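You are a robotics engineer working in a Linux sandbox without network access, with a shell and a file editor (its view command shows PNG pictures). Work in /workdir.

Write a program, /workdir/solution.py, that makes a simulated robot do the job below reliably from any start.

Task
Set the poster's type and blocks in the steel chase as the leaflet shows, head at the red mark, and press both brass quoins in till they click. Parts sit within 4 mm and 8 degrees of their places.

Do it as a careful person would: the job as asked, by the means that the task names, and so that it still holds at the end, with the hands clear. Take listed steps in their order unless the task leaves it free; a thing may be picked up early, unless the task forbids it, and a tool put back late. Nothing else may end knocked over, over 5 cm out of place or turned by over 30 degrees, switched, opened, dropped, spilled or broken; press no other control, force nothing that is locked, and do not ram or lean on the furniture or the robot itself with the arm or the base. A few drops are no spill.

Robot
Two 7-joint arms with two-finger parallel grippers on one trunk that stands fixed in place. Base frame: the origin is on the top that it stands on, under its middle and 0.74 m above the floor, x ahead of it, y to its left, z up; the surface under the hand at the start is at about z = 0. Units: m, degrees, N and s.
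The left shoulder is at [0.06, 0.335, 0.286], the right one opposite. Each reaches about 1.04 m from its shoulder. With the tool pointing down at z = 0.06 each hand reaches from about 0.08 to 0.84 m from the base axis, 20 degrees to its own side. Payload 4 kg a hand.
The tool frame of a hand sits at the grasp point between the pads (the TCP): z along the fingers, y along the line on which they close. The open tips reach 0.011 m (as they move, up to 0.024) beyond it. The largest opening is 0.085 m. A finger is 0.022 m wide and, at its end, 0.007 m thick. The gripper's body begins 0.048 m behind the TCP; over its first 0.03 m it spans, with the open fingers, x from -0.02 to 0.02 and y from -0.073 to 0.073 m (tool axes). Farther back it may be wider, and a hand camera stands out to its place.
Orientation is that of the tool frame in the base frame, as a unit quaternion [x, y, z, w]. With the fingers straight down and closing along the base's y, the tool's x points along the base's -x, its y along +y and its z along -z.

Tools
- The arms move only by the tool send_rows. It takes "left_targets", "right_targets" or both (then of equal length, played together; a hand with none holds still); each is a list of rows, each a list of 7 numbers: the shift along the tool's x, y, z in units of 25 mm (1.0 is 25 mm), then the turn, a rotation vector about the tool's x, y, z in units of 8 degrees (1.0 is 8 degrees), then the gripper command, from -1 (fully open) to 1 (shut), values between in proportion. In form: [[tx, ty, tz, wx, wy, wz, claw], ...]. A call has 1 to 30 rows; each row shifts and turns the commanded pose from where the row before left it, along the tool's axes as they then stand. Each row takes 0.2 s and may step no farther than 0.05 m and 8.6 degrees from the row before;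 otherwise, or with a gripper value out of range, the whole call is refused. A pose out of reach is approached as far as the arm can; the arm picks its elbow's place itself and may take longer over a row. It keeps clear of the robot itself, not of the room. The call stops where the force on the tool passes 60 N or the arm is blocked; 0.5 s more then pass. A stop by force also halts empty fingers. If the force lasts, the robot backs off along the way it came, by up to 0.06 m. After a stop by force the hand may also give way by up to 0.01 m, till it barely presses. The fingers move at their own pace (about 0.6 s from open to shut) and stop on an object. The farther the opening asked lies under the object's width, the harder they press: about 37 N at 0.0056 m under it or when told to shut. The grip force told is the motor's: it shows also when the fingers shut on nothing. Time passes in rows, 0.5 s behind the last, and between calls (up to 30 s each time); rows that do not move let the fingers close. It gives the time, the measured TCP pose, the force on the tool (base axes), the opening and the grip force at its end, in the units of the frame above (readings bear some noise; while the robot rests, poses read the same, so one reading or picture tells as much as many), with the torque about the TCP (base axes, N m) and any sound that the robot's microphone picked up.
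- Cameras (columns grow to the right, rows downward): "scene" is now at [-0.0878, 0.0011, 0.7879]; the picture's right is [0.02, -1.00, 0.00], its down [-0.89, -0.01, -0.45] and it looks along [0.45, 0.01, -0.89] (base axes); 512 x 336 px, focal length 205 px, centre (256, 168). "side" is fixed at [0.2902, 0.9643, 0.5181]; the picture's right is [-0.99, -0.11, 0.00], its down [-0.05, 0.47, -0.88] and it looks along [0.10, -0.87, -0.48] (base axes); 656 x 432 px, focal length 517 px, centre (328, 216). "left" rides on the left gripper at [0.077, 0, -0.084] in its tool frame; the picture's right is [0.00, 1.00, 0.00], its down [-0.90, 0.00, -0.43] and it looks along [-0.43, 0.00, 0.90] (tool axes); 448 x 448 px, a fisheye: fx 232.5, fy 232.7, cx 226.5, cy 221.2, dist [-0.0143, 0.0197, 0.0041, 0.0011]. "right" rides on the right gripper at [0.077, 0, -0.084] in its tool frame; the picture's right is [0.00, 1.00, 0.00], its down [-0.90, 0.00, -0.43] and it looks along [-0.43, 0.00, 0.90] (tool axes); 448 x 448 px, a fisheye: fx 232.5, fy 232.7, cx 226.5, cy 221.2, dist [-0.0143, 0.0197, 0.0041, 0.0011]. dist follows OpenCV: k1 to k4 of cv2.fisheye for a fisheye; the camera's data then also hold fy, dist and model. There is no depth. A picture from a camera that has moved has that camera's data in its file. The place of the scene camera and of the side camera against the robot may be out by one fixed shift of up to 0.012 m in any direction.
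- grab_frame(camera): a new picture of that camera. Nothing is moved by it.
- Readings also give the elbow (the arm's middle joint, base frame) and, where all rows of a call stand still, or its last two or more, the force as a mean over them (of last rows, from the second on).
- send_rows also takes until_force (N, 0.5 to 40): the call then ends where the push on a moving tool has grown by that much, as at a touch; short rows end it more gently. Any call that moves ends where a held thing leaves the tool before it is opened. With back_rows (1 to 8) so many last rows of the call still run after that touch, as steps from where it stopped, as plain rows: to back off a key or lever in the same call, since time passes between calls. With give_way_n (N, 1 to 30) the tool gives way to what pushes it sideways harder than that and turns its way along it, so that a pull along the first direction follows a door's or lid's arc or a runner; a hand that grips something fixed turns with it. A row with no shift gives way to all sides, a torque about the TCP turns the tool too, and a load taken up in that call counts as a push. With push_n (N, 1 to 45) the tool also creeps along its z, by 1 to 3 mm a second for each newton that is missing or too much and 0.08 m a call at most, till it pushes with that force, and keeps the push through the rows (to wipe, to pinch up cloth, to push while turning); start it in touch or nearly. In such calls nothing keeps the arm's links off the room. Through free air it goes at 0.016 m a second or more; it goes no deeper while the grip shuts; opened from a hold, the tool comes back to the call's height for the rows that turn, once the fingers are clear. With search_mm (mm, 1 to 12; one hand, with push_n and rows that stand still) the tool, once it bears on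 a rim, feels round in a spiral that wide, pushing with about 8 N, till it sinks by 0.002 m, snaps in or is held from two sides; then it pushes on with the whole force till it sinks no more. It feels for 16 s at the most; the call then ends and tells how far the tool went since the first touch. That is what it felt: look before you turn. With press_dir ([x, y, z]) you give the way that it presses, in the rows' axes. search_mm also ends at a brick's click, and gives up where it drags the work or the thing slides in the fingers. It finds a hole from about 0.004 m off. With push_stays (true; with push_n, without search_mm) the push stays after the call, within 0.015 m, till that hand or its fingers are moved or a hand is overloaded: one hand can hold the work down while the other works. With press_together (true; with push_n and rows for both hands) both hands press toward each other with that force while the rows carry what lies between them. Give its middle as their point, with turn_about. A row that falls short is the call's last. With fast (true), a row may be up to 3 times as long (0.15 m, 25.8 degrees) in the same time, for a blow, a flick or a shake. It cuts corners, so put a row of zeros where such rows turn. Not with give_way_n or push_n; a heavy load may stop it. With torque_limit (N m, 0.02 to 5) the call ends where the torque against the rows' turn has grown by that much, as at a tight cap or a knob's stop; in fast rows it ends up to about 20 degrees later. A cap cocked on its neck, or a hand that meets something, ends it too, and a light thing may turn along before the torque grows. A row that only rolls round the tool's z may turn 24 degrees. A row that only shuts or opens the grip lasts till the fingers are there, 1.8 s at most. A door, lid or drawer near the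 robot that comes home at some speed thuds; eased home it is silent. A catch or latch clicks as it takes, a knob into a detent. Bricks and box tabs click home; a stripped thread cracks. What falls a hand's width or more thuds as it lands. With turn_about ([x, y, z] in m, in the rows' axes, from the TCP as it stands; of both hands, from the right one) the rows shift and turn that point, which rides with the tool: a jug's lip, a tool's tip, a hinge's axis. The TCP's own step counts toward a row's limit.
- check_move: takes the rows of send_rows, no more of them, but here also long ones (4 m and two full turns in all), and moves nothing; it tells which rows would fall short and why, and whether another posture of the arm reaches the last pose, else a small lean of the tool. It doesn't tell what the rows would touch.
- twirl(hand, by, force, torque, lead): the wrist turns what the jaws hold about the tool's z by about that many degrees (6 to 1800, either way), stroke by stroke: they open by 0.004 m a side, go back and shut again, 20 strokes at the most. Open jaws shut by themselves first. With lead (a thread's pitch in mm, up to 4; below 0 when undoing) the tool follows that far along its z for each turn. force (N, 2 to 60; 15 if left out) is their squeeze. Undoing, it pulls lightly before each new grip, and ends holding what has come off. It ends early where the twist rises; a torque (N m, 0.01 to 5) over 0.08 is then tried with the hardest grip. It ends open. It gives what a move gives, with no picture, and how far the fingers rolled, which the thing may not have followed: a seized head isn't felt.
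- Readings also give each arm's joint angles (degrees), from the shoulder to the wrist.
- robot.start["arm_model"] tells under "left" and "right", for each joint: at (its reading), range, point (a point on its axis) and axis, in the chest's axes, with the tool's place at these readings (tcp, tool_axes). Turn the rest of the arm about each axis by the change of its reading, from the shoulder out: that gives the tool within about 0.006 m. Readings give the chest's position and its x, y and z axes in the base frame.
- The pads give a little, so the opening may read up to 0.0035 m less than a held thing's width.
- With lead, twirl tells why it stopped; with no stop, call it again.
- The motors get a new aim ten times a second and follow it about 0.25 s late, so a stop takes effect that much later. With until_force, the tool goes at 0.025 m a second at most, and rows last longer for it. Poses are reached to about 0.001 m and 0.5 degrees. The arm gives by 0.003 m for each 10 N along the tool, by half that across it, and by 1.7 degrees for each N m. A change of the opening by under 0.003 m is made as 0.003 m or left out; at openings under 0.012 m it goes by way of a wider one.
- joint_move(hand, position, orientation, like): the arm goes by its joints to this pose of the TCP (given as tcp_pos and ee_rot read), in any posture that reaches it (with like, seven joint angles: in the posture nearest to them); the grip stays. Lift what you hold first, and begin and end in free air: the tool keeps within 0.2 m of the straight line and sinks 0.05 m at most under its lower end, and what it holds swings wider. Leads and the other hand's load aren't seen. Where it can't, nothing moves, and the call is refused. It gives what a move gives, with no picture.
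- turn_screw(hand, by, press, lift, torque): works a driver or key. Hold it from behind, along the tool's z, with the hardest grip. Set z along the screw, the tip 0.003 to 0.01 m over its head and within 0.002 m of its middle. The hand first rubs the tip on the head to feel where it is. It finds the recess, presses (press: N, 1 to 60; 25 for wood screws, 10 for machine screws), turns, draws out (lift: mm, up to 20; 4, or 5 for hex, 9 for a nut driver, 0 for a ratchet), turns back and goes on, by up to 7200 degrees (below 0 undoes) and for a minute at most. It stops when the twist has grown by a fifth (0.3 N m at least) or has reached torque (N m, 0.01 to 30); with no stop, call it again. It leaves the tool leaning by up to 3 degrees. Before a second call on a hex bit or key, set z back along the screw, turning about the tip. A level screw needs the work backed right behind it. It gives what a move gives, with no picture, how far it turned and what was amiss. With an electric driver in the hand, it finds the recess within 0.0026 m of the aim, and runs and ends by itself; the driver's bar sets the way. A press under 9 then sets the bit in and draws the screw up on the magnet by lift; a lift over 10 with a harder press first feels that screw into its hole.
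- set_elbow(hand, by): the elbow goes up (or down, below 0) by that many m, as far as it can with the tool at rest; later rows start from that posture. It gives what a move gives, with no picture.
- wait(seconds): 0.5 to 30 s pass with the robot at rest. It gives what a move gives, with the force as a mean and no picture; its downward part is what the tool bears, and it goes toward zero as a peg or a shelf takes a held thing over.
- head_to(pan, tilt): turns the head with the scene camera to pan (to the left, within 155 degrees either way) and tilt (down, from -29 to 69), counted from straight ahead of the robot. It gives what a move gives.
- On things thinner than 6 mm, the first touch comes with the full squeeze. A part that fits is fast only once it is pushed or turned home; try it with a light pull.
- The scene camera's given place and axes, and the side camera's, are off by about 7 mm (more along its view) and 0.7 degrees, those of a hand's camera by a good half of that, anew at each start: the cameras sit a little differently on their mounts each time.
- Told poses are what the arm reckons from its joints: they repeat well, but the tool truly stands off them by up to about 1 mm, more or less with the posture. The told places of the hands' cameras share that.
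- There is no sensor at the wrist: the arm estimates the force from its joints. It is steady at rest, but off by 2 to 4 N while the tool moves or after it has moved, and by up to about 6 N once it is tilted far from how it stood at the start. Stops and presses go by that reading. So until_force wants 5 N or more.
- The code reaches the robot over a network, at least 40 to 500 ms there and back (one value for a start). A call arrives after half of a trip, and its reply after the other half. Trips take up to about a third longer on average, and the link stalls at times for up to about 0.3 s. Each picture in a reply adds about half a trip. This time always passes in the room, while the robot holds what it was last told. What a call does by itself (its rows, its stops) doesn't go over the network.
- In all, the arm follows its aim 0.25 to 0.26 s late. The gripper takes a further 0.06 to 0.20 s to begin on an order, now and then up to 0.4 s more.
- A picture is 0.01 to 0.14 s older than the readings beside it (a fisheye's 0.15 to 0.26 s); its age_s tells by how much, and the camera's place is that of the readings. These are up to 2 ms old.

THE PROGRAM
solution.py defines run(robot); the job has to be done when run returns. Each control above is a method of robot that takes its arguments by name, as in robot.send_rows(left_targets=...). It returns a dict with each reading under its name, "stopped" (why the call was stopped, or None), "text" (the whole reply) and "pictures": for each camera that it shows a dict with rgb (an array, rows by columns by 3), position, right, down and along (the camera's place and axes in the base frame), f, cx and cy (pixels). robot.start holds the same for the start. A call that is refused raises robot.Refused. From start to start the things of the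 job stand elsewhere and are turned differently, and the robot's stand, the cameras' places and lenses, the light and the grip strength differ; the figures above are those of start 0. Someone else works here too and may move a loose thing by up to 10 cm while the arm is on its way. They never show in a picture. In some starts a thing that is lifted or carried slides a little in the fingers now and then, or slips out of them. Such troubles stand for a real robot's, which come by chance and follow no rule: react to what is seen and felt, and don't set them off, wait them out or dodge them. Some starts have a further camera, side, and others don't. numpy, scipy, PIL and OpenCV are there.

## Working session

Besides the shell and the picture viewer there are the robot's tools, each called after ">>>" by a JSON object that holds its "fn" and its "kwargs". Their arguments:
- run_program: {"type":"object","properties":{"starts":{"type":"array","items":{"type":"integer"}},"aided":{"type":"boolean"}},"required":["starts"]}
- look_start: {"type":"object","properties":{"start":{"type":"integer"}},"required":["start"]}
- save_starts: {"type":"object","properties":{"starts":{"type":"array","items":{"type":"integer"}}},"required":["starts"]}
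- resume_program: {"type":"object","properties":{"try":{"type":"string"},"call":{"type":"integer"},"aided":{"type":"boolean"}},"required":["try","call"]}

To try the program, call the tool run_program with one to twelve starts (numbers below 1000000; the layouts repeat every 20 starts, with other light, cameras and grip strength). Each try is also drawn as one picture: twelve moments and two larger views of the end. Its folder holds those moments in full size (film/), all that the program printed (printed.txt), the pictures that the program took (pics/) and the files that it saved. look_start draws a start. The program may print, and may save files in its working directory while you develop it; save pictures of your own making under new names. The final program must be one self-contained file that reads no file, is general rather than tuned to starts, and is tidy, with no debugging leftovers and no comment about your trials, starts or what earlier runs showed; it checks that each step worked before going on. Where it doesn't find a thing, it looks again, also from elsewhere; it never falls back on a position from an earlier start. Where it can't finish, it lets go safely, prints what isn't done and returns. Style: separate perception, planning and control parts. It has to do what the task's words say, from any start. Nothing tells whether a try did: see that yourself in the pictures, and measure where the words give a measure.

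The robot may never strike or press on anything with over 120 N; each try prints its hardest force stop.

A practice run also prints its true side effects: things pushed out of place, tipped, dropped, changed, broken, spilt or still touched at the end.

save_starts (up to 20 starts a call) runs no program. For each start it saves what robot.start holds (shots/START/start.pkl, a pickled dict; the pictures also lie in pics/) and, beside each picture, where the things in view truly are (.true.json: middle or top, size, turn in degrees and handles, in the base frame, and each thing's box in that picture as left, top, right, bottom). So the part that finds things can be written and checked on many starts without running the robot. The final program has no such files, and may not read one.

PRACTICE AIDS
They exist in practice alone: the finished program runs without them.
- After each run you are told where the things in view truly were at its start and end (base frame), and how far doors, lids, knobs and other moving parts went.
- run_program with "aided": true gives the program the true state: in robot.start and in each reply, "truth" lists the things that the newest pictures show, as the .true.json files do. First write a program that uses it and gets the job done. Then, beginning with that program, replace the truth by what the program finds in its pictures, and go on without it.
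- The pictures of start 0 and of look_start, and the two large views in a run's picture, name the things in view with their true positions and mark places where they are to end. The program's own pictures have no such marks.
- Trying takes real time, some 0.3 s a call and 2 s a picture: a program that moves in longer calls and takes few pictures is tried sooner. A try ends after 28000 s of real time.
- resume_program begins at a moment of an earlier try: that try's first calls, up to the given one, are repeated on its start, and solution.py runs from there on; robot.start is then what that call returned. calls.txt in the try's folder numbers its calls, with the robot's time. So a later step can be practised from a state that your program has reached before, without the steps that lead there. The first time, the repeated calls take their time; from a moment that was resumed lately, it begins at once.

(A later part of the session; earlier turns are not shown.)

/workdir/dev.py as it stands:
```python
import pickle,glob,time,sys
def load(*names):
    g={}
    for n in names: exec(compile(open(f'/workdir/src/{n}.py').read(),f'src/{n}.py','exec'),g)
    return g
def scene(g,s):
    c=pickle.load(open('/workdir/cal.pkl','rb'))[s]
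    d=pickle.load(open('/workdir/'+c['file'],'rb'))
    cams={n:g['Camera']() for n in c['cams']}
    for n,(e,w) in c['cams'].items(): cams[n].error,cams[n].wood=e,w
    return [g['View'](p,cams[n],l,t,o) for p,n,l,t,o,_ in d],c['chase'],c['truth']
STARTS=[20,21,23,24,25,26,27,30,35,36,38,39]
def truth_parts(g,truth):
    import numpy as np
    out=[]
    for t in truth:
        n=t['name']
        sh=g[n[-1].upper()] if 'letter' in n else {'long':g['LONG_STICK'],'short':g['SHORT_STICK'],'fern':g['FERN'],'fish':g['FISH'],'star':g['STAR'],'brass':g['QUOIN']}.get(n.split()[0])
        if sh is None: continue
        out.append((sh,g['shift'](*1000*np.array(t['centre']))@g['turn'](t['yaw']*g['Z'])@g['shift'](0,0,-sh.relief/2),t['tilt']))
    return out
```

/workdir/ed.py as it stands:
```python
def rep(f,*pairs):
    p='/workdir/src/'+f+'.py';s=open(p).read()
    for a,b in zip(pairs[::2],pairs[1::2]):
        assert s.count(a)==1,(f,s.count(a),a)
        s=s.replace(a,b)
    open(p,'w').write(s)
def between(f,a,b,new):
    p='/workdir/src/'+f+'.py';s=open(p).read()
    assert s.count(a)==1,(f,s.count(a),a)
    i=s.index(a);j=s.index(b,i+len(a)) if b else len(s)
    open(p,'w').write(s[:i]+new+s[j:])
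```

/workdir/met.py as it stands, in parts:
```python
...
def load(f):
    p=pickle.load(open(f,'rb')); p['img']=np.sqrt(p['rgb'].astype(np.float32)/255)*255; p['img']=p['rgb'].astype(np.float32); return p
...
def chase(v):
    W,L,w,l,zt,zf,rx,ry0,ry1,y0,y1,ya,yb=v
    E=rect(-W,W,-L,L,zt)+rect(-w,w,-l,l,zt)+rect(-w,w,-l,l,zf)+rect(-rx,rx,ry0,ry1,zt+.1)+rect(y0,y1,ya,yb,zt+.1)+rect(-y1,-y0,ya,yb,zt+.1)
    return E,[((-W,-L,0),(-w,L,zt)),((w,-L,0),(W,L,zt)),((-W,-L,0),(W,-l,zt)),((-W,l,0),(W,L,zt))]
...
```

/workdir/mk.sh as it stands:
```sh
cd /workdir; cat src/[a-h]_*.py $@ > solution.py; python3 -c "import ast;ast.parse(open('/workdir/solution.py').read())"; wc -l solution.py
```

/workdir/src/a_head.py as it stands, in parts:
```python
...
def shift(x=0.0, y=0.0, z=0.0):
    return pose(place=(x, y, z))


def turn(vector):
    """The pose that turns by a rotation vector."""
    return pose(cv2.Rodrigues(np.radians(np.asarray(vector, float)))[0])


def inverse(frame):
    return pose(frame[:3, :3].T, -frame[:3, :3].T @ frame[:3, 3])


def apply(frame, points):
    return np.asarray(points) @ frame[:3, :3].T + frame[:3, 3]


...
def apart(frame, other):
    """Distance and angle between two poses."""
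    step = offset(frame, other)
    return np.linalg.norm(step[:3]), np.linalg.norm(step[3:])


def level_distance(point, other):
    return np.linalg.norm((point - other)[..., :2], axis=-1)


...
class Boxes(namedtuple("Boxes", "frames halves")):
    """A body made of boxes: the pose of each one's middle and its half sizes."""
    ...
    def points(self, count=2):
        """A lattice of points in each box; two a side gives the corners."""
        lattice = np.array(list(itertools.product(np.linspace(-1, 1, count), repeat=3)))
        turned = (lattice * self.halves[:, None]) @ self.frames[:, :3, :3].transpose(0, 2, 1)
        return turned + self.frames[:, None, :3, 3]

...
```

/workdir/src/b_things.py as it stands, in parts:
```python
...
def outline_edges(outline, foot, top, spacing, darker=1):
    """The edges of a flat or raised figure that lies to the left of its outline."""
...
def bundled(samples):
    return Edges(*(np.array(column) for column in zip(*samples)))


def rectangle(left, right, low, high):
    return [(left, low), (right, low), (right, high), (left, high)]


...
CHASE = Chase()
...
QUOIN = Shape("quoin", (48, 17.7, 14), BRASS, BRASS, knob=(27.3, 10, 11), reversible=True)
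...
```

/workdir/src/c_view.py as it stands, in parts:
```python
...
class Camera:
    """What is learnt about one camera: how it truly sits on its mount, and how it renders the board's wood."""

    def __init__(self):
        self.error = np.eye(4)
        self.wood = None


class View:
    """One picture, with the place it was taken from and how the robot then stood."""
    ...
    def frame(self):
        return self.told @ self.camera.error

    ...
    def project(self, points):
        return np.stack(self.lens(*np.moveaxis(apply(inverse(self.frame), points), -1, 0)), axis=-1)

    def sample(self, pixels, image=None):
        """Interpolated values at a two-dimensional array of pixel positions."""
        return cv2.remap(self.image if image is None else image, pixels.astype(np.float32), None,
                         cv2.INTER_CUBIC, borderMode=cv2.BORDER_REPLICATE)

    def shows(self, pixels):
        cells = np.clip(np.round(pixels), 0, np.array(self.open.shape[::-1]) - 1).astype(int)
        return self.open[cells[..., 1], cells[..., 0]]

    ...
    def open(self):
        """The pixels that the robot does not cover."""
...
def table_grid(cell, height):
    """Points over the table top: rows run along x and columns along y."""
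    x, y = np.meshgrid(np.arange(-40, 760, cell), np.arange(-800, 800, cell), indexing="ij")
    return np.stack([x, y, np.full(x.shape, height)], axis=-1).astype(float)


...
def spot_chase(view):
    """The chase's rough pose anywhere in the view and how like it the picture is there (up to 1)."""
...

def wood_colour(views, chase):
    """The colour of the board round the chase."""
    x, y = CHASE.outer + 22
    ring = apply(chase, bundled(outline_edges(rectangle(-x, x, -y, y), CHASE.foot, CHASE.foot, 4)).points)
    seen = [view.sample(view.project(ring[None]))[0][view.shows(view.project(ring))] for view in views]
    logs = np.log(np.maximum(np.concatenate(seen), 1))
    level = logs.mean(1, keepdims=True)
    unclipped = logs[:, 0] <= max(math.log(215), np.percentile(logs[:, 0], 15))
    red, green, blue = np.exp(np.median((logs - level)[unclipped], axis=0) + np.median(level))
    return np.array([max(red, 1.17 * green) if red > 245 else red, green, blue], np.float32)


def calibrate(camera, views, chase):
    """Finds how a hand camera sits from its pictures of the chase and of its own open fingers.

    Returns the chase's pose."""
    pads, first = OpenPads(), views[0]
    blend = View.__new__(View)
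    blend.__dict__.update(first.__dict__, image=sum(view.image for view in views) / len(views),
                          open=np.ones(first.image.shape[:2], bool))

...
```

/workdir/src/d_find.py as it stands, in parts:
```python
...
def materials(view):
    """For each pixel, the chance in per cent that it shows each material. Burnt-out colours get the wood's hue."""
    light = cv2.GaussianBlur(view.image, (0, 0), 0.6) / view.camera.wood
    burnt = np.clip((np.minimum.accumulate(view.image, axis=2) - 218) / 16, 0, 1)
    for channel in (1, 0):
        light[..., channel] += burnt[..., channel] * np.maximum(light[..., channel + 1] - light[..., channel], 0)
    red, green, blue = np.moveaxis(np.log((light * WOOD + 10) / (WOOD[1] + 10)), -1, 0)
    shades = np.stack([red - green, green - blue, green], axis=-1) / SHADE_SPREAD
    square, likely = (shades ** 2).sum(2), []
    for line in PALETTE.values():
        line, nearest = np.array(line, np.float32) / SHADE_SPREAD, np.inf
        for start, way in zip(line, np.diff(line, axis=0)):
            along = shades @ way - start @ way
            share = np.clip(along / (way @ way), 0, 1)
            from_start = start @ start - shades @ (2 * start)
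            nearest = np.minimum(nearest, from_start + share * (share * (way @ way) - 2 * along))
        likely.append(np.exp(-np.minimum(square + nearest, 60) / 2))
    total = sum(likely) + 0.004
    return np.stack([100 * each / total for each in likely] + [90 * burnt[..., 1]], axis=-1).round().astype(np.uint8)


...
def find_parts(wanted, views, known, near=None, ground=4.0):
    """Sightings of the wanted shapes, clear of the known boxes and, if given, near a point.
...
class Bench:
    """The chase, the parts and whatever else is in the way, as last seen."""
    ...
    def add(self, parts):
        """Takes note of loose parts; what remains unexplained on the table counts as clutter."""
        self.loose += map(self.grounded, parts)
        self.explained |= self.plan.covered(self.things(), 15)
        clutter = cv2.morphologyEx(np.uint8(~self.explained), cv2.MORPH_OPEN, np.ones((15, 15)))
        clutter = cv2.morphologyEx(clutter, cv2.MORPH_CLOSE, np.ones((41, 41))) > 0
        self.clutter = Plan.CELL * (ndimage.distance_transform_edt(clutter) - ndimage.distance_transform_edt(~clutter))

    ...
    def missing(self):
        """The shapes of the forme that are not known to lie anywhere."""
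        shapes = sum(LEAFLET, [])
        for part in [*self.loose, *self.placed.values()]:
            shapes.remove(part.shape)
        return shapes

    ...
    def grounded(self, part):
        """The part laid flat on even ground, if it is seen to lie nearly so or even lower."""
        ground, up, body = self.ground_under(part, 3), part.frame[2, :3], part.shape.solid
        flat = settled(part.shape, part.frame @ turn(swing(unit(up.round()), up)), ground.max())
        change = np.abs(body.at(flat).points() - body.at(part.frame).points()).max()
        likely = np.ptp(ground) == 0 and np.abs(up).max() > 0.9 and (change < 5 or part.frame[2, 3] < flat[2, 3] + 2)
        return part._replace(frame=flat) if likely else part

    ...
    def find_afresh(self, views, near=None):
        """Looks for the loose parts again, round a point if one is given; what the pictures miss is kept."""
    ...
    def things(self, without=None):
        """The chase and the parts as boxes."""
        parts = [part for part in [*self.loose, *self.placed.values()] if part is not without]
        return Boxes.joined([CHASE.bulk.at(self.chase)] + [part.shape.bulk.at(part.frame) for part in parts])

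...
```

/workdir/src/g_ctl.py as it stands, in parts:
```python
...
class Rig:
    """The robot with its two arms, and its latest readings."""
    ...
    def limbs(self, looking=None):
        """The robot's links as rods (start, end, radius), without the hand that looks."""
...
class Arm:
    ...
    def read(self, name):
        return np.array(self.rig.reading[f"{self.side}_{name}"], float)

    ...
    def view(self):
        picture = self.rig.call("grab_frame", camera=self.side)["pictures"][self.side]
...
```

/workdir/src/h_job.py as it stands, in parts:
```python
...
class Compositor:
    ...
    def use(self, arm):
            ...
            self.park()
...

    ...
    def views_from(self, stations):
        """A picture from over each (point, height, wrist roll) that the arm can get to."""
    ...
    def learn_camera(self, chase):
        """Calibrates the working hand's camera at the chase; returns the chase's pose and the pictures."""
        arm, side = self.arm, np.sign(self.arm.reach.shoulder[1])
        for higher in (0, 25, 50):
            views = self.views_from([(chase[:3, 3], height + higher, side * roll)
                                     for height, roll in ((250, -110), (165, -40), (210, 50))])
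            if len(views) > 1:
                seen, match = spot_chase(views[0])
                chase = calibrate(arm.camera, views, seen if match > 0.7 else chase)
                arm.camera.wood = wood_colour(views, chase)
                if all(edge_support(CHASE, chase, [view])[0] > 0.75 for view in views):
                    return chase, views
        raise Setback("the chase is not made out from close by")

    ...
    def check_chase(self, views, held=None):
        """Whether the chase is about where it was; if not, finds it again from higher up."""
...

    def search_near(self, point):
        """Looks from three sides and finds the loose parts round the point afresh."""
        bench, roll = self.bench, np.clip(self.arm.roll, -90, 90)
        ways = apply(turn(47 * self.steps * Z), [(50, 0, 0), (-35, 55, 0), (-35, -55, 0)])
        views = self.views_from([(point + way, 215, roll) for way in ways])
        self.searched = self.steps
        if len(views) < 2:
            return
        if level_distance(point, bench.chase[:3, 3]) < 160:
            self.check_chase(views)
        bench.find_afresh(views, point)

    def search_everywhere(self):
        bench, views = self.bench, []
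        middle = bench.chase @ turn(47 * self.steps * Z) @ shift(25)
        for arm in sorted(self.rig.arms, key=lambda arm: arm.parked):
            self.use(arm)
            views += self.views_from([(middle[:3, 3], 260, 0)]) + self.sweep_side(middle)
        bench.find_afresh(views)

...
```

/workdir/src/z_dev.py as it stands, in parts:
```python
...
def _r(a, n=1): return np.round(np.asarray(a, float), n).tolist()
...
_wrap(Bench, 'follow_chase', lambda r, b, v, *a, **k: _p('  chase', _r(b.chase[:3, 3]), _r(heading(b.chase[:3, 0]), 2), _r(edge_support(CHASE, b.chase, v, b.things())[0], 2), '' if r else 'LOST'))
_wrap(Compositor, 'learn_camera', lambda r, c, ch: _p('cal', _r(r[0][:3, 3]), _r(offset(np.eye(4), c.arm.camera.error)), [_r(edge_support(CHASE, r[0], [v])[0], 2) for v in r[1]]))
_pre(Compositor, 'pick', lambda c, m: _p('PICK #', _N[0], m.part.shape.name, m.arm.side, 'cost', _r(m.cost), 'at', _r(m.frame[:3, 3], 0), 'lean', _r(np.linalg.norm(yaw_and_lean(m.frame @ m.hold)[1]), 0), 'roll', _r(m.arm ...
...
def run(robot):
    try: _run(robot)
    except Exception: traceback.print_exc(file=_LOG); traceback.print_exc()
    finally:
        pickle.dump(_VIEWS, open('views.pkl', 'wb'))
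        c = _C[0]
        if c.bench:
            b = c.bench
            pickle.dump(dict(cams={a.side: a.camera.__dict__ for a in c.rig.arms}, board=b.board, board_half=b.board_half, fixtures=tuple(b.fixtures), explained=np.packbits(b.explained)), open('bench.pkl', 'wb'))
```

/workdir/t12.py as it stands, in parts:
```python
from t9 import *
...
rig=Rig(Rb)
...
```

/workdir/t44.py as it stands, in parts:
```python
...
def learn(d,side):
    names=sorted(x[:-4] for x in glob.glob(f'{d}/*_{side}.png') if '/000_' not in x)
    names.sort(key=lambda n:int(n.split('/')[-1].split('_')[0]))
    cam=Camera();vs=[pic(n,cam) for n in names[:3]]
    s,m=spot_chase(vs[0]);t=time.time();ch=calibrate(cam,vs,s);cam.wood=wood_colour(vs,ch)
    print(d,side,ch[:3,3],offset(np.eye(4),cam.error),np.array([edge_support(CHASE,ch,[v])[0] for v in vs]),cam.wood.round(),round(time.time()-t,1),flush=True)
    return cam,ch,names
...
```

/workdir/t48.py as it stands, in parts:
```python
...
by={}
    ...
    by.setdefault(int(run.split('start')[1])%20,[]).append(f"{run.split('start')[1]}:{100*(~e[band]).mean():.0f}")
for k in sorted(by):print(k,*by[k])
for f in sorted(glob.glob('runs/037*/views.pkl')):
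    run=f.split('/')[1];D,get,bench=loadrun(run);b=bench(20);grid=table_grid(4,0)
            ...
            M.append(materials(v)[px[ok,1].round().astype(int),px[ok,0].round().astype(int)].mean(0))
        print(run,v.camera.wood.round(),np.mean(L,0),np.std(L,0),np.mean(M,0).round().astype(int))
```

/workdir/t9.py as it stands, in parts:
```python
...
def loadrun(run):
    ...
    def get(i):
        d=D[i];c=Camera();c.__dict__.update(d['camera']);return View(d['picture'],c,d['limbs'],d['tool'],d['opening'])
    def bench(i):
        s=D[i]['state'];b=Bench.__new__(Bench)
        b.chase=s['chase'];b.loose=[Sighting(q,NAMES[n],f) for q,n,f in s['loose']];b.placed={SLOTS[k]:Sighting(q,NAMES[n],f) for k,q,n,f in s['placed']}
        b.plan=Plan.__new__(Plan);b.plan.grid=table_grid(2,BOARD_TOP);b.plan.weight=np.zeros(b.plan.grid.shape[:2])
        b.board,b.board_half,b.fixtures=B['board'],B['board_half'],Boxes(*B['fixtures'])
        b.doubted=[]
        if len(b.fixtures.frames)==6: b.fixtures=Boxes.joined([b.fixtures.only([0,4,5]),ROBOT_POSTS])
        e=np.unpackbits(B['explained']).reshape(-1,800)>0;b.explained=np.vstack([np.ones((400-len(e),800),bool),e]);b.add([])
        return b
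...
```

View /tmp/v.png

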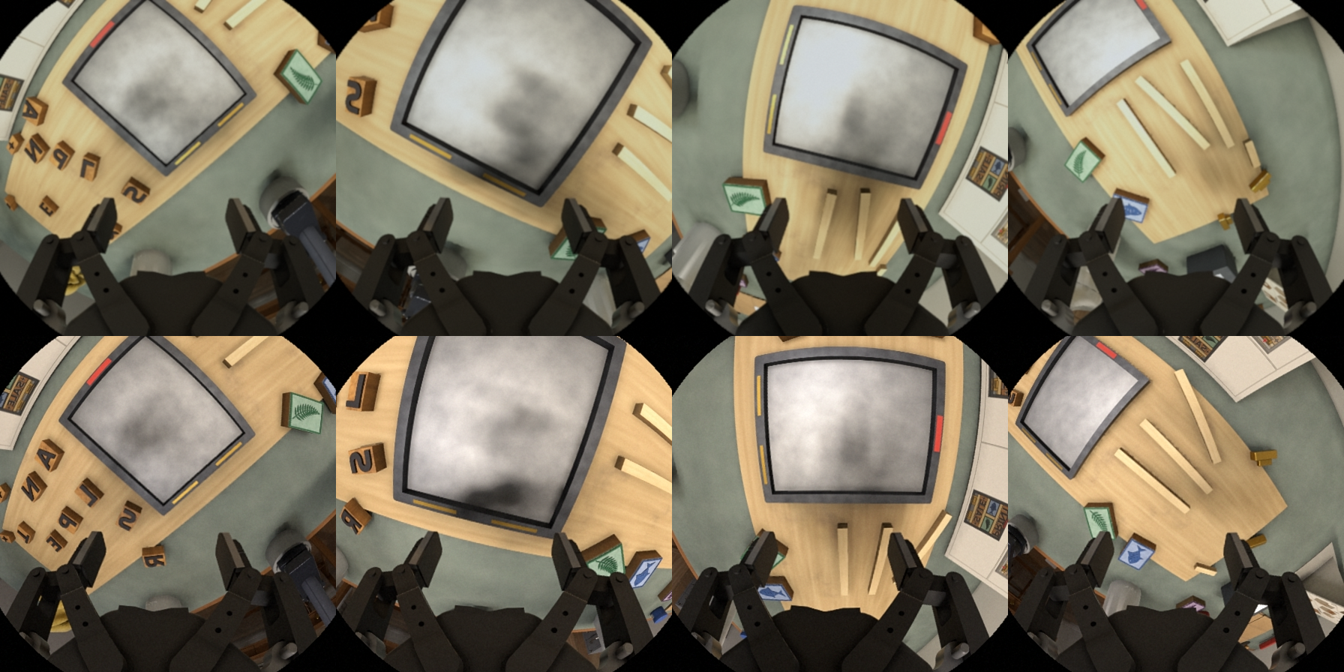

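```bash
cd /workdir && python3 - <<'E'
from ed import *
rep('c_view',
'''    """What is learnt about one camera: how it truly sits on its mount, and how it renders the board's wood."""''',
'''    """What is learnt about one camera: how it truly sits on its mount, and how it renders white and wood."""''',
'''        self.wood = None
''','''        self.white = self.wood = None
''')
between('c_view','def wood_colour(','def calibrate(','''def learn_colours(camera, views, chase):
    """Finds the level at which the camera's pictures burn out, and the colour of the board round the chase."""
    camera.white = max(float(np.percentile(cv2.blur(view.image, (3, 3)).max(2), 99.9)) for view in views)
    x, y = CHASE.outer + 22
    ring = apply(chase, bundled(outline_edges(rectangle(-x, x, -y, y), CHASE.foot, CHASE.foot, 4)).points)
    seen = [view.sample(view.project(ring[None]))[0][view.shows(view.project(ring))] for view in views]
    logs = np.log(np.maximum(np.concatenate(seen), 1))
    level = logs.mean(1, keepdims=True)
    unclipped = logs[:, 0] <= max(math.log(0.84 * camera.white), np.percentile(logs[:, 0], 15))
    red, green, blue = np.exp(np.median((logs - level)[unclipped], axis=0) + np.median(level))
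    camera.wood = np.array([max(red, 1.17 * green) if red > 0.96 * camera.white else red, green, blue], np.float32)


''')
rep('d_find','(np.minimum.accumulate(view.image, axis=2) - 218) / 16','(np.minimum.accumulate(view.image, axis=2) / view.camera.white - 0.855) / 0.063')
rep('h_job','arm.camera.wood = wood_colour(views, chase)','learn_colours(arm.camera, views, chase)')
between('h_job','    def search_near(','    def search_everywhere(','''    def search_near(self, point):
        """Looks from three sides, with whichever hand gets there, and finds the loose parts round the point afresh."""
        ways = apply(turn(47 * self.steps * Z), [(50, 0, 0), (-35, 55, 0), (-35, -55, 0)])
        self.searched = self.steps
        for arm in sorted(self.rig.arms, key=lambda arm: arm.parked):
            self.use(arm)
            views = self.views_from([(point + way, 215, np.clip(arm.roll, -90, 90)) for way in ways])
            if len(views) > 1:
                if level_distance(point, self.bench.chase[:3, 3]) < 160:
                    self.check_chase(views)
                self.bench.find_afresh(views, point)
                return

''')
s=open('t9.py').read()
s=s.replace("    def bench(i):\n","""    ch=next(x['state']['chase'] for x in D if x['state'])
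    for k,x in enumerate(D):
        if x['tool'] is not None and 'white' not in x['camera']:
            if OLD: x['camera']['white']=255.
            else:
                c=Camera();learn_colours(c,[get(j) for j in range(k,k+3)],ch);x['camera'].update(white=c.white,wood=c.wood)
    def bench(i):
""",1).replace("NAMES=","import os;OLD=os.environ.get('OLD')\nNAMES=",1);open('t9.py','w').write(s)
s=open('t44.py').read().replace('cam.wood=wood_colour(vs,ch)','learn_colours(cam,vs,ch)').replace('cam.wood.round()','cam.wood.round(),round(cam.white)');open('t44.py','w').write(s)
s=open('t48.py').read().replace('v.camera.wood.round()','v.camera.wood.round(),round(v.camera.white)').replace("for k in sorted(by):print(k,*by[k])\n","").replace("'runs/037*/views.pkl'","sys.argv[1]+'/views.pkl'");open('t48.py','w').write(s)
E
python3 t48.py 'runs/037*'
cat > t50.py <<'E'
from t12 import *
np.set_printoptions(precision=2)
for d in sorted(glob.glob(sys.argv[1]+'/views.pkl')):
    run=d.split('/')[1];D,get,bench=loadrun(run);i=next(i for i,x in enumerate(D) if x['state']);b0=bench(i)
    vs=[get(k) for k in range(1,i) if D[k]['tool'] is not None];b=Bench(b0.chase,vs);b.add(find_parts(b.missing(),vs,b.things()))
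    odd=[(p.shape.name,p.frame[:3,3].round().tolist()) for p in b.loose if not any(q.shape is p.shape and apart(q.frame,p.frame)[0]<4 for q in b0.loose)]
    loc=np.abs(apply(inverse(b.board),b.plan.grid))[...,:2]-b.board_half;band=(loc.max(2)>18)&(loc.max(2)<70)
    q=np.array([p.quality for p in b.loose])
    print(run,len(b0.loose),len(b.loose),odd,np.abs(b.fixtures.frames-b0.fixtures.frames).max().round(1),f'clutter {100*(b.clutter>0)[band].mean():.0f}% q {q.min():.2f} {q.mean():.2f}',np.array([p.quality for p in b.loose if p.shape is QUOIN]),flush=True)
E
OLD=1 python3 t50.py 'runs/037*' > /tmp/old.txt & python3 t50.py 'runs/037*'; wait; cat /tmp/old.txt
```

```text
037_start12 [209. 172. 121.] 248 [-0.039  0.116 -0.293] [0.004 0.005 0.044] [69 19  1  1  4  0  3  1  1]
037_start12 [187. 152. 105.] 228 [-0.059  0.096 -0.3  ] [0.004 0.005 0.098] [81 11  0  1  1  1  4  0  0]
037_start16 [192. 162. 114.] 232 [-0.042  0.113 -0.26 ] [0.004 0.004 0.039] [70 23  1  1  2  0  2  0  0]
037_start16 [186. 151.  99.] 228 [-0.058  0.094 -0.35 ] [0.002 0.002 0.11 ] [72 15  3  3  2  1  2  0  0]
037_start204 [215. 184. 127.] 217 [-0.037  0.109 -0.285] [0.002 0.002 0.051] [80 14  0  0  2  0  2  0  2]
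037_start204 [257. 209. 143.] 255 [-0.052  0.09  -0.331] [0.006 0.006 0.087] [75 11  2  2  5  1  2  0  3]
037_start213 [216. 177. 124.] 255 [-0.044  0.111 -0.292] [0.004 0.005 0.057] [78 11  0  1  1  3  3  1  0]
037_start213 [205. 171. 120.] 252 [-0.054  0.094 -0.329] [0.003 0.006 0.1  ] [79 12  2  1  1  1  3  0  0]
037_start310 [275. 218. 153.] 255 [-0.051  0.099 -0.247] [0.002 0.004 0.052] [75  6  1  1 13  0  3  0 10]
037_start310 [224. 185. 130.] 251 [-0.051  0.102 -0.318] [0.003 0.008 0.103] [79 13  1  1  2  0  2  0  0]
037_start6 [263. 218. 152.] 255 [-0.047  0.099 -0.283] [0.003 0.005 0.066] [76  8  0  1 10  1  3  1  7]
037_start6 [244. 210. 143.] 255 [-0.053  0.094 -0.346] [0.004 0.004 0.107] [74  9  3  2  8  1  3  0  5]
037_start12 19 19 [] 0.0 clutter 0% q 0.75 0.83 [0.89 0.8 ]
037_start16 19 19 [] 0.0 clutter 0% q 0.75 0.88 [0.89 0.89]
037_start204 19 19 [] 135.0 clutter 0% q 0.75 0.84 [0.87 0.78]
037_start213 19 19 [] 0.0 clutter 0% q 0.81 0.88 [0.91 0.88]
037_start310 19 19 [('long stick', [314.0, -285.0, 18.0])] 0.0 clutter 0% q 0.75 0.85 [0.93 0.91]
037_start6 19 19 [] 0.0 clutter 0% q 0.71 0.84 [0.88 0.87]
037_start12 19 19 [] 0.0 clutter 0% q 0.76 0.84 [0.89 0.8 ]
037_start16 19 19 [] 0.0 clutter 0% q 0.76 0.89 [0.89 0.88]
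037_start204 19 19 [] 0.0 clutter 31% q 0.66 0.81 [0.86 0.68]
037_start213 19 19 [] 0.0 clutter 0% q 0.81 0.88 [0.91 0.88]
037_start310 19 19 [] 0.0 clutter 0% q 0.75 0.85 [0.93 0.91]
037_start6 19 19 [] 0.0 clutter 0% q 0.71 0.84 [0.88 0.87]
```

```bash
cd /workdir && cat > t51.py <<'E'
from t12 import *
for run in ('037_start204','037_start310'):
    D,get,bench=loadrun(run);i=next(i for i,x in enumerate(D) if x['state']);b0=bench(i)
    vs=[get(k) for k in range(1,i) if D[k]['tool'] is not None];b=Bench(b0.chase,vs)
    print(b.fixtures.points()[-1,:,0].min(),b0.fixtures.points()[-1,:,0].min())
    for p in find_parts(b.missing(),vs,b.things()):
        if p.shape.is_stick: print(p.shape.name,round(p.quality,2),p.frame[:3,3],p.frame[2,:3]*57,b.grounded(p).frame[:3,3])
by={}
for f in sorted(glob.glob('runs/*/bench.pkl')):
    run=f.split('/')[1];B=pickle.load(open(f,'rb'));F=Boxes(*B['fixtures'])
    if F.halves[-1,0]==1500: by.setdefault(int(run.split('start')[1])%20,[]).append(f"{run.split('start')[1]}:{apply(F.frames[-1],-F.halves[-1]*Y)[0]:.0f}")
print(*[f'{k} '+' '.join(by[k])+' |' for k in sorted(by)])
E
python3 t51.py
```

```text
667.9999999999999 671.9999999999999
long stick 0.96 [ 312.7 -180.5   11.8] [ 0.2  2.4 56.9] [ 312.7 -180.5   13. ]
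long stick 0.83 [ 430.  -179.2   12.4] [-0.6 -7.6 56.5] [ 430.  -179.2   13. ]
long stick 0.79 [ 374.6 -163.7   11.4] [ 0.2 -6.7 56.6] [ 374.6 -163.7   13. ]
short stick 0.96 [ 461.4 -293.    12.2] [ 4.7  0.1 56.8] [ 461.4 -293.    12.2]
667.9999999999999 667.9999999999999
long stick 0.86 [ 314.1 -284.9   17.8] [ 0.8  3.6 56.9] [ 314.1 -284.9   17.8]
long stick 0.83 [ 371.5 -278.4   16.2] [-0.4 -5.2 56.8] [ 371.5 -278.4   13. ]
long stick 0.79 [ 429.6 -279.6   12.5] [ 0.1 -8.1 56.4] [ 429.6 -279.6   13. ]
short stick 0.88 [ 158.3 -395.    11.5] [-5.7 -7.  56.3] [ 158.3 -395.    11.5]
0 60:724 80:720 100:724 | 1 81:718 101:720 | 2 62:722 82:722 102:720 | 3 83:720 83:720 | 4 84:670 104:670 204:670 204:672 | 5 85:720 105:718 | 6 86:720 6:720 | 7 87:720 | 8 68:722 68:722 88:720 | 9 89:722 | 10 90:670 310:668 | 11 91:720 91:720 | 12 52:670 52:670 92:670 152:672 12:666 | 13 53:722 93:718 213:722 | 14 94:672 154:672 | 15 55:720 95:720 115:718 155:723 | 16 96:718 16:720 | 17 97:720 | 18 58:722 98:722 | 19 59:722 99:722 139:722 159:720 179:719 139:722 139:722 139:722 |
```

>>> {"fn": "save_starts", "kwargs": {"starts": [320,321,322,323,324,325,326,327,328,329,330,331,332,333,334,335,336,337,338,339]}}

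```text
shots/320: start.pkl, pics/000_scene.true.json, pics/000_right.true.json, pics/000_left.true.json, pics/000_side.true.json
shots/321: start.pkl, pics/000_scene.true.json, pics/000_right.true.json, pics/000_left.true.json, pics/000_side.true.json
shots/322: start.pkl, pics/000_scene.true.json, pics/000_right.true.json, pics/000_left.true.json, pics/000_side.true.json
shots/323: start.pkl, pics/000_scene.true.json, pics/000_right.true.json, pics/000_left.true.json, pics/000_side.true.json
shots/324: start.pkl, pics/000_scene.true.json, pics/000_right.true.json, pics/000_left.true.json, pics/000_side.true.json
shots/325: start.pkl, pics/000_scene.true.json, pics/000_right.true.json, pics/000_left.true.json, pics/000_side.true.json
shots/326: start.pkl, pics/000_scene.true.json, pics/000_right.true.json, pics/000_left.true.json, pics/000_side.true.json
shots/327: start.pkl, pics/000_scene.true.json, pics/000_right.true.json, pics/000_left.true.json, pics/000_side.true.json
shots/328: start.pkl, pics/000_scene.true.json, pics/000_right.true.json, pics/000_left.true.json, pics/000_side.true.json
shots/329: start.pkl, pics/000_scene.true.json, pics/000_right.true.json, pics/000_left.true.json, pics/000_side.true.json
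shots/330: start.pkl, pics/000_scene.true.json, pics/000_right.true.json, pics/000_left.true.json, pics/000_side.true.json
shots/331: start.pkl, pics/000_scene.true.json, pics/000_right.true.json, pics/000_left.true.json, pics/000_side.true.json
shots/332: start.pkl, pics/000_scene.true.json, pics/000_right.true.json, pics/000_left.true.json, pics/000_side.true.json
shots/333: start.pkl, pics/000_scene.true.json, pics/000_right.true.json, pics/000_left.true.json, pics/000_side.true.json
shots/334: start.pkl, pics/000_scene.true.json, pics/000_right.true.json, pics/000_left.true.json, pics/000_side.true.json
shots/335: start.pkl, pics/000_scene.true.json, pics/000_right.true.json, pics/000_left.true.json, pics/000_side.true.json
shots/336: start.pkl, pics/000_scene.true.json, pics/000_right.true.json, pics/000_left.true.json, pics/000_side.true.json
shots/337: start.pkl, pics/000_scene.true.json, pics/000_right.true.json, pics/000_left.true.json, pics/000_side.true.json
shots/338: start.pkl, pics/000_scene.true.json, pics/000_right.true.json, pics/000_left.true.json, pics/000_side.true.json
shots/339: start.pkl, pics/000_scene.true.json, pics/000_right.true.json, pics/000_left.true.json, pics/000_side.true.json
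```

>>> {"fn": "save_starts", "kwargs": {"starts": [340,341,342,343,344,345,346,347,348,349,350,351,352,353,354,355,356,357,358,359]}}

```text
shots/340: start.pkl, pics/000_scene.true.json, pics/000_right.true.json, pics/000_left.true.json, pics/000_side.true.json
shots/341: start.pkl, pics/000_scene.true.json, pics/000_right.true.json, pics/000_left.true.json, pics/000_side.true.json
shots/342: start.pkl, pics/000_scene.true.json, pics/000_right.true.json, pics/000_left.true.json, pics/000_side.true.json
shots/343: start.pkl, pics/000_scene.true.json, pics/000_right.true.json, pics/000_left.true.json, pics/000_side.true.json
shots/344: start.pkl, pics/000_scene.true.json, pics/000_right.true.json, pics/000_left.true.json, pics/000_side.true.json
shots/345: start.pkl, pics/000_scene.true.json, pics/000_right.true.json, pics/000_left.true.json, pics/000_side.true.json
shots/346: start.pkl, pics/000_scene.true.json, pics/000_right.true.json, pics/000_left.true.json, pics/000_side.true.json
shots/347: start.pkl, pics/000_scene.true.json, pics/000_right.true.json, pics/000_left.true.json, pics/000_side.true.json
shots/348: start.pkl, pics/000_scene.true.json, pics/000_right.true.json, pics/000_left.true.json, pics/000_side.true.json
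shots/349: start.pkl, pics/000_scene.true.json, pics/000_right.true.json, pics/000_left.true.json, pics/000_side.true.json
shots/350: start.pkl, pics/000_scene.true.json, pics/000_right.true.json, pics/000_left.true.json, pics/000_side.true.json
shots/351: start.pkl, pics/000_scene.true.json, pics/000_right.true.json, pics/000_left.true.json, pics/000_side.true.json
shots/352: start.pkl, pics/000_scene.true.json, pics/000_right.true.json, pics/000_left.true.json, pics/000_side.true.json
shots/353: start.pkl, pics/000_scene.true.json, pics/000_right.true.json, pics/000_left.true.json, pics/000_side.true.json
shots/354: start.pkl, pics/000_scene.true.json, pics/000_right.true.json, pics/000_left.true.json, pics/000_side.true.json
shots/355: start.pkl, pics/000_scene.true.json, pics/000_right.true.json, pics/000_left.true.json, pics/000_side.true.json
shots/356: start.pkl, pics/000_scene.true.json, pics/000_right.true.json, pics/000_left.true.json, pics/000_side.true.json
shots/357: start.pkl, pics/000_scene.true.json, pics/000_right.true.json, pics/000_left.true.json, pics/000_side.true.json
shots/358: start.pkl, pics/000_scene.true.json, pics/000_right.true.json, pics/000_left.true.json, pics/000_side.true.json
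shots/359: start.pkl, pics/000_scene.true.json, pics/000_right.true.json, pics/000_left.true.json, pics/000_side.true.json
```

>>> {"fn": "save_starts", "kwargs": {"starts": [360,361,362,363,364,365,366,367,368,369,370,371,372,373,374,375,376,377,378,379]}}

```text
shots/360: start.pkl, pics/000_scene.true.json, pics/000_right.true.json, pics/000_left.true.json, pics/000_side.true.json
shots/361: start.pkl, pics/000_scene.true.json, pics/000_right.true.json, pics/000_left.true.json, pics/000_side.true.json
shots/362: start.pkl, pics/000_scene.true.json, pics/000_right.true.json, pics/000_left.true.json, pics/000_side.true.json
shots/363: start.pkl, pics/000_scene.true.json, pics/000_right.true.json, pics/000_left.true.json, pics/000_side.true.json
shots/364: start.pkl, pics/000_scene.true.json, pics/000_right.true.json, pics/000_left.true.json, pics/000_side.true.json
shots/365: start.pkl, pics/000_scene.true.json, pics/000_right.true.json, pics/000_left.true.json, pics/000_side.true.json
shots/366: start.pkl, pics/000_scene.true.json, pics/000_right.true.json, pics/000_left.true.json, pics/000_side.true.json
shots/367: start.pkl, pics/000_scene.true.json, pics/000_right.true.json, pics/000_left.true.json, pics/000_side.true.json
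shots/368: start.pkl, pics/000_scene.true.json, pics/000_right.true.json, pics/000_left.true.json, pics/000_side.true.json
shots/369: start.pkl, pics/000_scene.true.json, pics/000_right.true.json, pics/000_left.true.json, pics/000_side.true.json
shots/370: start.pkl, pics/000_scene.true.json, pics/000_right.true.json, pics/000_left.true.json, pics/000_side.true.json
shots/371: start.pkl, pics/000_scene.true.json, pics/000_right.true.json, pics/000_left.true.json, pics/000_side.true.json
shots/372: start.pkl, pics/000_scene.true.json, pics/000_right.true.json, pics/000_left.true.json, pics/000_side.true.json
shots/373: start.pkl, pics/000_scene.true.json, pics/000_right.true.json, pics/000_left.true.json, pics/000_side.true.json
shots/374: start.pkl, pics/000_scene.true.json, pics/000_right.true.json, pics/000_left.true.json, pics/000_side.true.json
shots/375: start.pkl, pics/000_scene.true.json, pics/000_right.true.json, pics/000_left.true.json, pics/000_side.true.json
shots/376: start.pkl, pics/000_scene.true.json, pics/000_right.true.json, pics/000_left.true.json, pics/000_side.true.json
shots/377: start.pkl, pics/000_scene.true.json, pics/000_right.true.json, pics/000_left.true.json, pics/000_side.true.json
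shots/378: start.pkl, pics/000_scene.true.json, pics/000_right.true.json, pics/000_left.true.json, pics/000_side.true.json
shots/379: start.pkl, pics/000_scene.true.json, pics/000_right.true.json, pics/000_left.true.json, pics/000_side.true.json
```

>>> {"fn": "save_starts", "kwargs": {"starts": [380,381,382,383,384,385,386,387,388,389,390,391,392,393,394,395,396,397,398,399]}}

```text
shots/380: start.pkl, pics/000_scene.true.json, pics/000_right.true.json, pics/000_left.true.json, pics/000_side.true.json
shots/381: start.pkl, pics/000_scene.true.json, pics/000_right.true.json, pics/000_left.true.json, pics/000_side.true.json
shots/382: start.pkl, pics/000_scene.true.json, pics/000_right.true.json, pics/000_left.true.json, pics/000_side.true.json
shots/383: start.pkl, pics/000_scene.true.json, pics/000_right.true.json, pics/000_left.true.json, pics/000_side.true.json
shots/384: start.pkl, pics/000_scene.true.json, pics/000_right.true.json, pics/000_left.true.json, pics/000_side.true.json
shots/385: start.pkl, pics/000_scene.true.json, pics/000_right.true.json, pics/000_left.true.json, pics/000_side.true.json
shots/386: start.pkl, pics/000_scene.true.json, pics/000_right.true.json, pics/000_left.true.json, pics/000_side.true.json
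shots/387: start.pkl, pics/000_scene.true.json, pics/000_right.true.json, pics/000_left.true.json, pics/000_side.true.json
shots/388: start.pkl, pics/000_scene.true.json, pics/000_right.true.json, pics/000_left.true.json, pics/000_side.true.json
shots/389: start.pkl, pics/000_scene.true.json, pics/000_right.true.json, pics/000_left.true.json, pics/000_side.true.json
shots/390: start.pkl, pics/000_scene.true.json, pics/000_right.true.json, pics/000_left.true.json, pics/000_side.true.json
shots/391: start.pkl, pics/000_scene.true.json, pics/000_right.true.json, pics/000_left.true.json, pics/000_side.true.json
shots/392: start.pkl, pics/000_scene.true.json, pics/000_right.true.json, pics/000_left.true.json, pics/000_side.true.json
shots/393: start.pkl, pics/000_scene.true.json, pics/000_right.true.json, pics/000_left.true.json, pics/000_side.true.json
shots/394: start.pkl, pics/000_scene.true.json, pics/000_right.true.json, pics/000_left.true.json, pics/000_side.true.json
shots/395: start.pkl, pics/000_scene.true.json, pics/000_right.true.json, pics/000_left.true.json, pics/000_side.true.json
shots/396: start.pkl, pics/000_scene.true.json, pics/000_right.true.json, pics/000_left.true.json, pics/000_side.true.json
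shots/397: start.pkl, pics/000_scene.true.json, pics/000_right.true.json, pics/000_left.true.json, pics/000_side.true.json
shots/398: start.pkl, pics/000_scene.true.json, pics/000_right.true.json, pics/000_left.true.json, pics/000_side.true.json
shots/399: start.pkl, pics/000_scene.true.json, pics/000_right.true.json, pics/000_left.true.json, pics/000_side.true.json
```

```bash
cd /workdir && python3 - <<'E'
from ed import *
rep('d_find','(change < 5 or','(change < 7 or')
E
python3 t46.py; head -c 400 shots/320/pics/000_scene.true.json
```

```text
240 [ 0.6 -1.  -0.1] [2.7 2.3 5.1] [ 9.   7.5 15. ]
side 12R [ 9.  -4.5  0. ] 0.93; 16L [ 9.  -4.5  0. ] 0.92; 389R [-7.5  1.5 -3. ] 0.78; 397R [-1.5 -7.5 -3. ] 0.89; 17R [-3. -6.  0.] 0.96;
along 10L [  4.5  -1.5 -15. ] 0.91; 399L [ -3.   0. -15.] 0.95; 340R [ -1.5  -1.5 -12. ] 0.92; 344L [ 1.5  0.  12. ] 0.95; 377R [ 1.5 -1.5 12. ] 0.88;
match 19L [ 0.  -4.5  3. ] 0.75; 380L [-1.5 -3.  -6. ] 0.76; 314L [ 3. -3.  3.] 0.77; 376R [ 1.5 -1.5  9. ] 0.78; 330L [6.  1.5 6. ] 0.78;
bright 380R [255. 251. 185.] 0.91; 339L [255. 248. 173.] 0.88; 342R [255. 236. 170.] 0.87; 310R [255. 234. 170.] 0.93; 6R [254. 226. 163.] 0.95;
dark 18R [110. 108.  79.] 0.89; 321L [138. 110.  84.] 0.92; 374L [150. 129.  92.] 0.88; 368R [158. 131.  91.] 0.90; 383L [167. 131.  86.] 0.90;
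blue 327R [213. 200. 159.] 0.83; 356L [165. 143. 112.] 0.87; 376R [214. 184. 143.] 0.78; 356R [227. 196. 152.] 0.97; 10R [198. 182. 141.] 0.92;
yellow 316R [250. 195. 127.] 0.95; 336R [169. 135.  88.] 0.87; 5R [227. 176. 115.] 0.95; 341L [217. 171. 112.] 0.85; 397L [199. 157. 103.] 0.97;
{"time_s": 0.0, "things": [{"name": "steel chase", "centre": [0.37, 0.08, 0.014], "size": [0.185, 0.221, 0.016], "yaw": -90.0, "tilt": 0, "foot_top_z": [0.006, 0.022], "box": [212, 130, 263, 181]}, {"name": "wood letter p", "centre": [0.37, 0.305, 0.018], "size": [0.032, 0.04, 0.023], "yaw": -84.0, "tilt": 0, "foot_top_z": [0.006, 0.029], "box": [177, 147, 187, 158]}, {"name": "wood letter r", "ce
```

```bash
cd /workdir && cat > t52.py <<'E'
from t12 import *
import json
np.set_printoptions(precision=2)
R=pickle.load(open('screen.pkl','rb'));BO={}
for f in sorted(glob.glob('runs/*/bench.pkl')): B=pickle.load(open(f,'rb'));BO[int(f.split('/')[1].split('start')[1])%20]=(B['board'],B['board_half'])
A=[];H=[]
for s in R:
  class Q: start=pickle.load(open(f'shots/{s}/start.pkl','rb'))
  r=Rig(Q);t=[x for c in('scene','right','left') for x in json.load(open(f'shots/{s}/pics/000_{c}.true.json'))['things'] if 'chase' in x['name']][0]
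  ch=shift(*1000*np.array(t['centre'][:2]),10.3)@turn(t['yaw']*Z)
  c,m=spot_chase(View(Q.start['pictures']['scene'],Camera(),[]));H.append((round(m,2),s,np.round(apart(c,ch))))
  board,half=BO[s%20];grid=table_grid(4,4);loc=(np.abs(apply(inverse(board),grid))[...,:2]-half).max(2)
  tp=grid[(loc>18)&(loc<70)&(grid[...,0]<board[0,3]+100)];wp=grid[(loc<-10)&((np.abs(apply(inverse(ch),grid))[...,:2]-CHASE.outer).max(2)>15)]
  for a,(e,q,_) in zip(r.arms,R[s]):
    a.camera.error=shift(*e);v=View(Q.start['pictures'][a.side],a.camera,r.limbs(a),a.tool);bl=cv2.blur(v.image,(3,3))
    def at(p,im): px=v.project(p);return v.sample(px[None],im)[0][v.shows(px)]
    tab,wood=at(tp,bl),at(wp,bl)
    if min(len(tab),len(wood))<300: continue
    white=np.percentile(bl.max(2),99.9);w=np.median(wood,0);tb=np.median(tab,0)
    noise=np.median(abs(at(tp,v.image-cv2.GaussianBlur(v.image,(0,0),1.5))))/tb[1]*100
    gr=v.image.mean(2);g1,g2=(np.hypot(*np.gradient(cv2.GaussianBlur(gr,(0,0),k))) for k in (0.5,2));ok=cv2.erode(np.uint8(v.open),np.ones((15,15)))>0
    A.append(dict(id=f'{s}{a.side[0].upper()}',white=white,sat=w[1]/white,level=w[1],rg=math.log(tb[0]/tb[1]),gb=math.log(tb[1]/tb[2]),hue=math.log(w[1]/w[2]/tb[1]*tb[2]),red=math.log(w[0]/w[1]/tb[0]*tb[1]),noise=noise,sharp=np.percentile(g1[ok],99)/np.percentile(g2[ok],99)))
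pickle.dump(A,open('screen2.pkl','wb'));print(len(A),sorted(H)[:8],[h for h in H if h[0]>.7 and (h[2][0]>35 or h[2][1]>8)])
for k in list(A[0])[1:]:
    L=sorted(A,key=lambda x:x[k]);print(k,*[f"{x['id']} {x[k]:.2f}" for x in L[:4]],f"| median {L[len(L)//2][k]:.2f} |",*[f"{x['id']} {x[k]:.2f}" for x in L[-4:]])
E
python3 t52.py
```

```text
240 [(0.87, 383, array([13.,  0.])), (0.87, 387, array([9., 2.])), (0.88, 347, array([17.,  2.])), (0.88, 367, array([19.,  2.])), (0.89, 362, array([10.,  0.])), (0.89, 363, array([11.,  0.])), (0.89, 380, array([12.,  0.])), (0.89, 388, array([7., 0.]))] []
white 374L 180.22 348L 181.89 369L 192.89 334L 193.44 | median 242.11 | 388R 255.00 391R 255.00 394R 255.00 398R 255.00
sat 369R 0.57 331R 0.58 374R 0.59 7L 0.59 | median 0.69 | 342R 0.88 310R 0.89 339L 0.95 380R 0.95
level 368R 119.25 334L 121.49 374L 124.66 369L 128.37 | median 163.46 | 342R 224.76 310R 227.59 339L 241.64 380R 242.37
rg 18R -0.37 367L -0.16 327R -0.16 360R -0.12 | median -0.04 | 337R 0.05 316R 0.06 386R 0.06 321L 0.23
gb 18R -0.06 327R 0.02 376R 0.03 356R 0.04 | median 0.12 | 360L 0.22 341L 0.23 326L 0.23 321L 0.27
hue 382L 0.18 332L 0.18 310L 0.19 330L 0.19 | median 0.22 | 367L 0.26 340L 0.26 9L 0.26 348L 0.27
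red 380R 0.06 339L 0.07 310R 0.10 384R 0.16 | median 0.22 | 348L 0.24 367L 0.24 388L 0.24 374L 0.25
noise 398R 0.31 386R 0.32 327R 0.36 1R 0.37 | median 0.67 | 396L 1.53 392L 1.60 393R 1.62 355L 1.71
sharp 314L 1.71 394L 1.80 398R 1.81 385L 1.81 | median 2.22 | 323R 2.68 382R 2.68 310R 2.71 380R 2.73
```

```bash
cd /workdir && python3 - <<'E'
from ed import *
rep('z_dev',"        pickle.dump(_VIEWS,","        for d in _VIEWS: d['picture']['rgb'] = cv2.imencode('.webp', np.ascontiguousarray(d['picture']['rgb'], np.uint8), [cv2.IMWRITE_WEBP_QUALITY, 101])[1].ravel()\n        pickle.dump(_VIEWS,",
"for v in r[1]]))","for v in r[1]], _r(c.arm.camera.wood, 0), _r(c.arm.camera.white, 0)))")
E
sh mk.sh src/z_dev.py; cp -r src bak/src_038
```

```text
2178 solution.py
```

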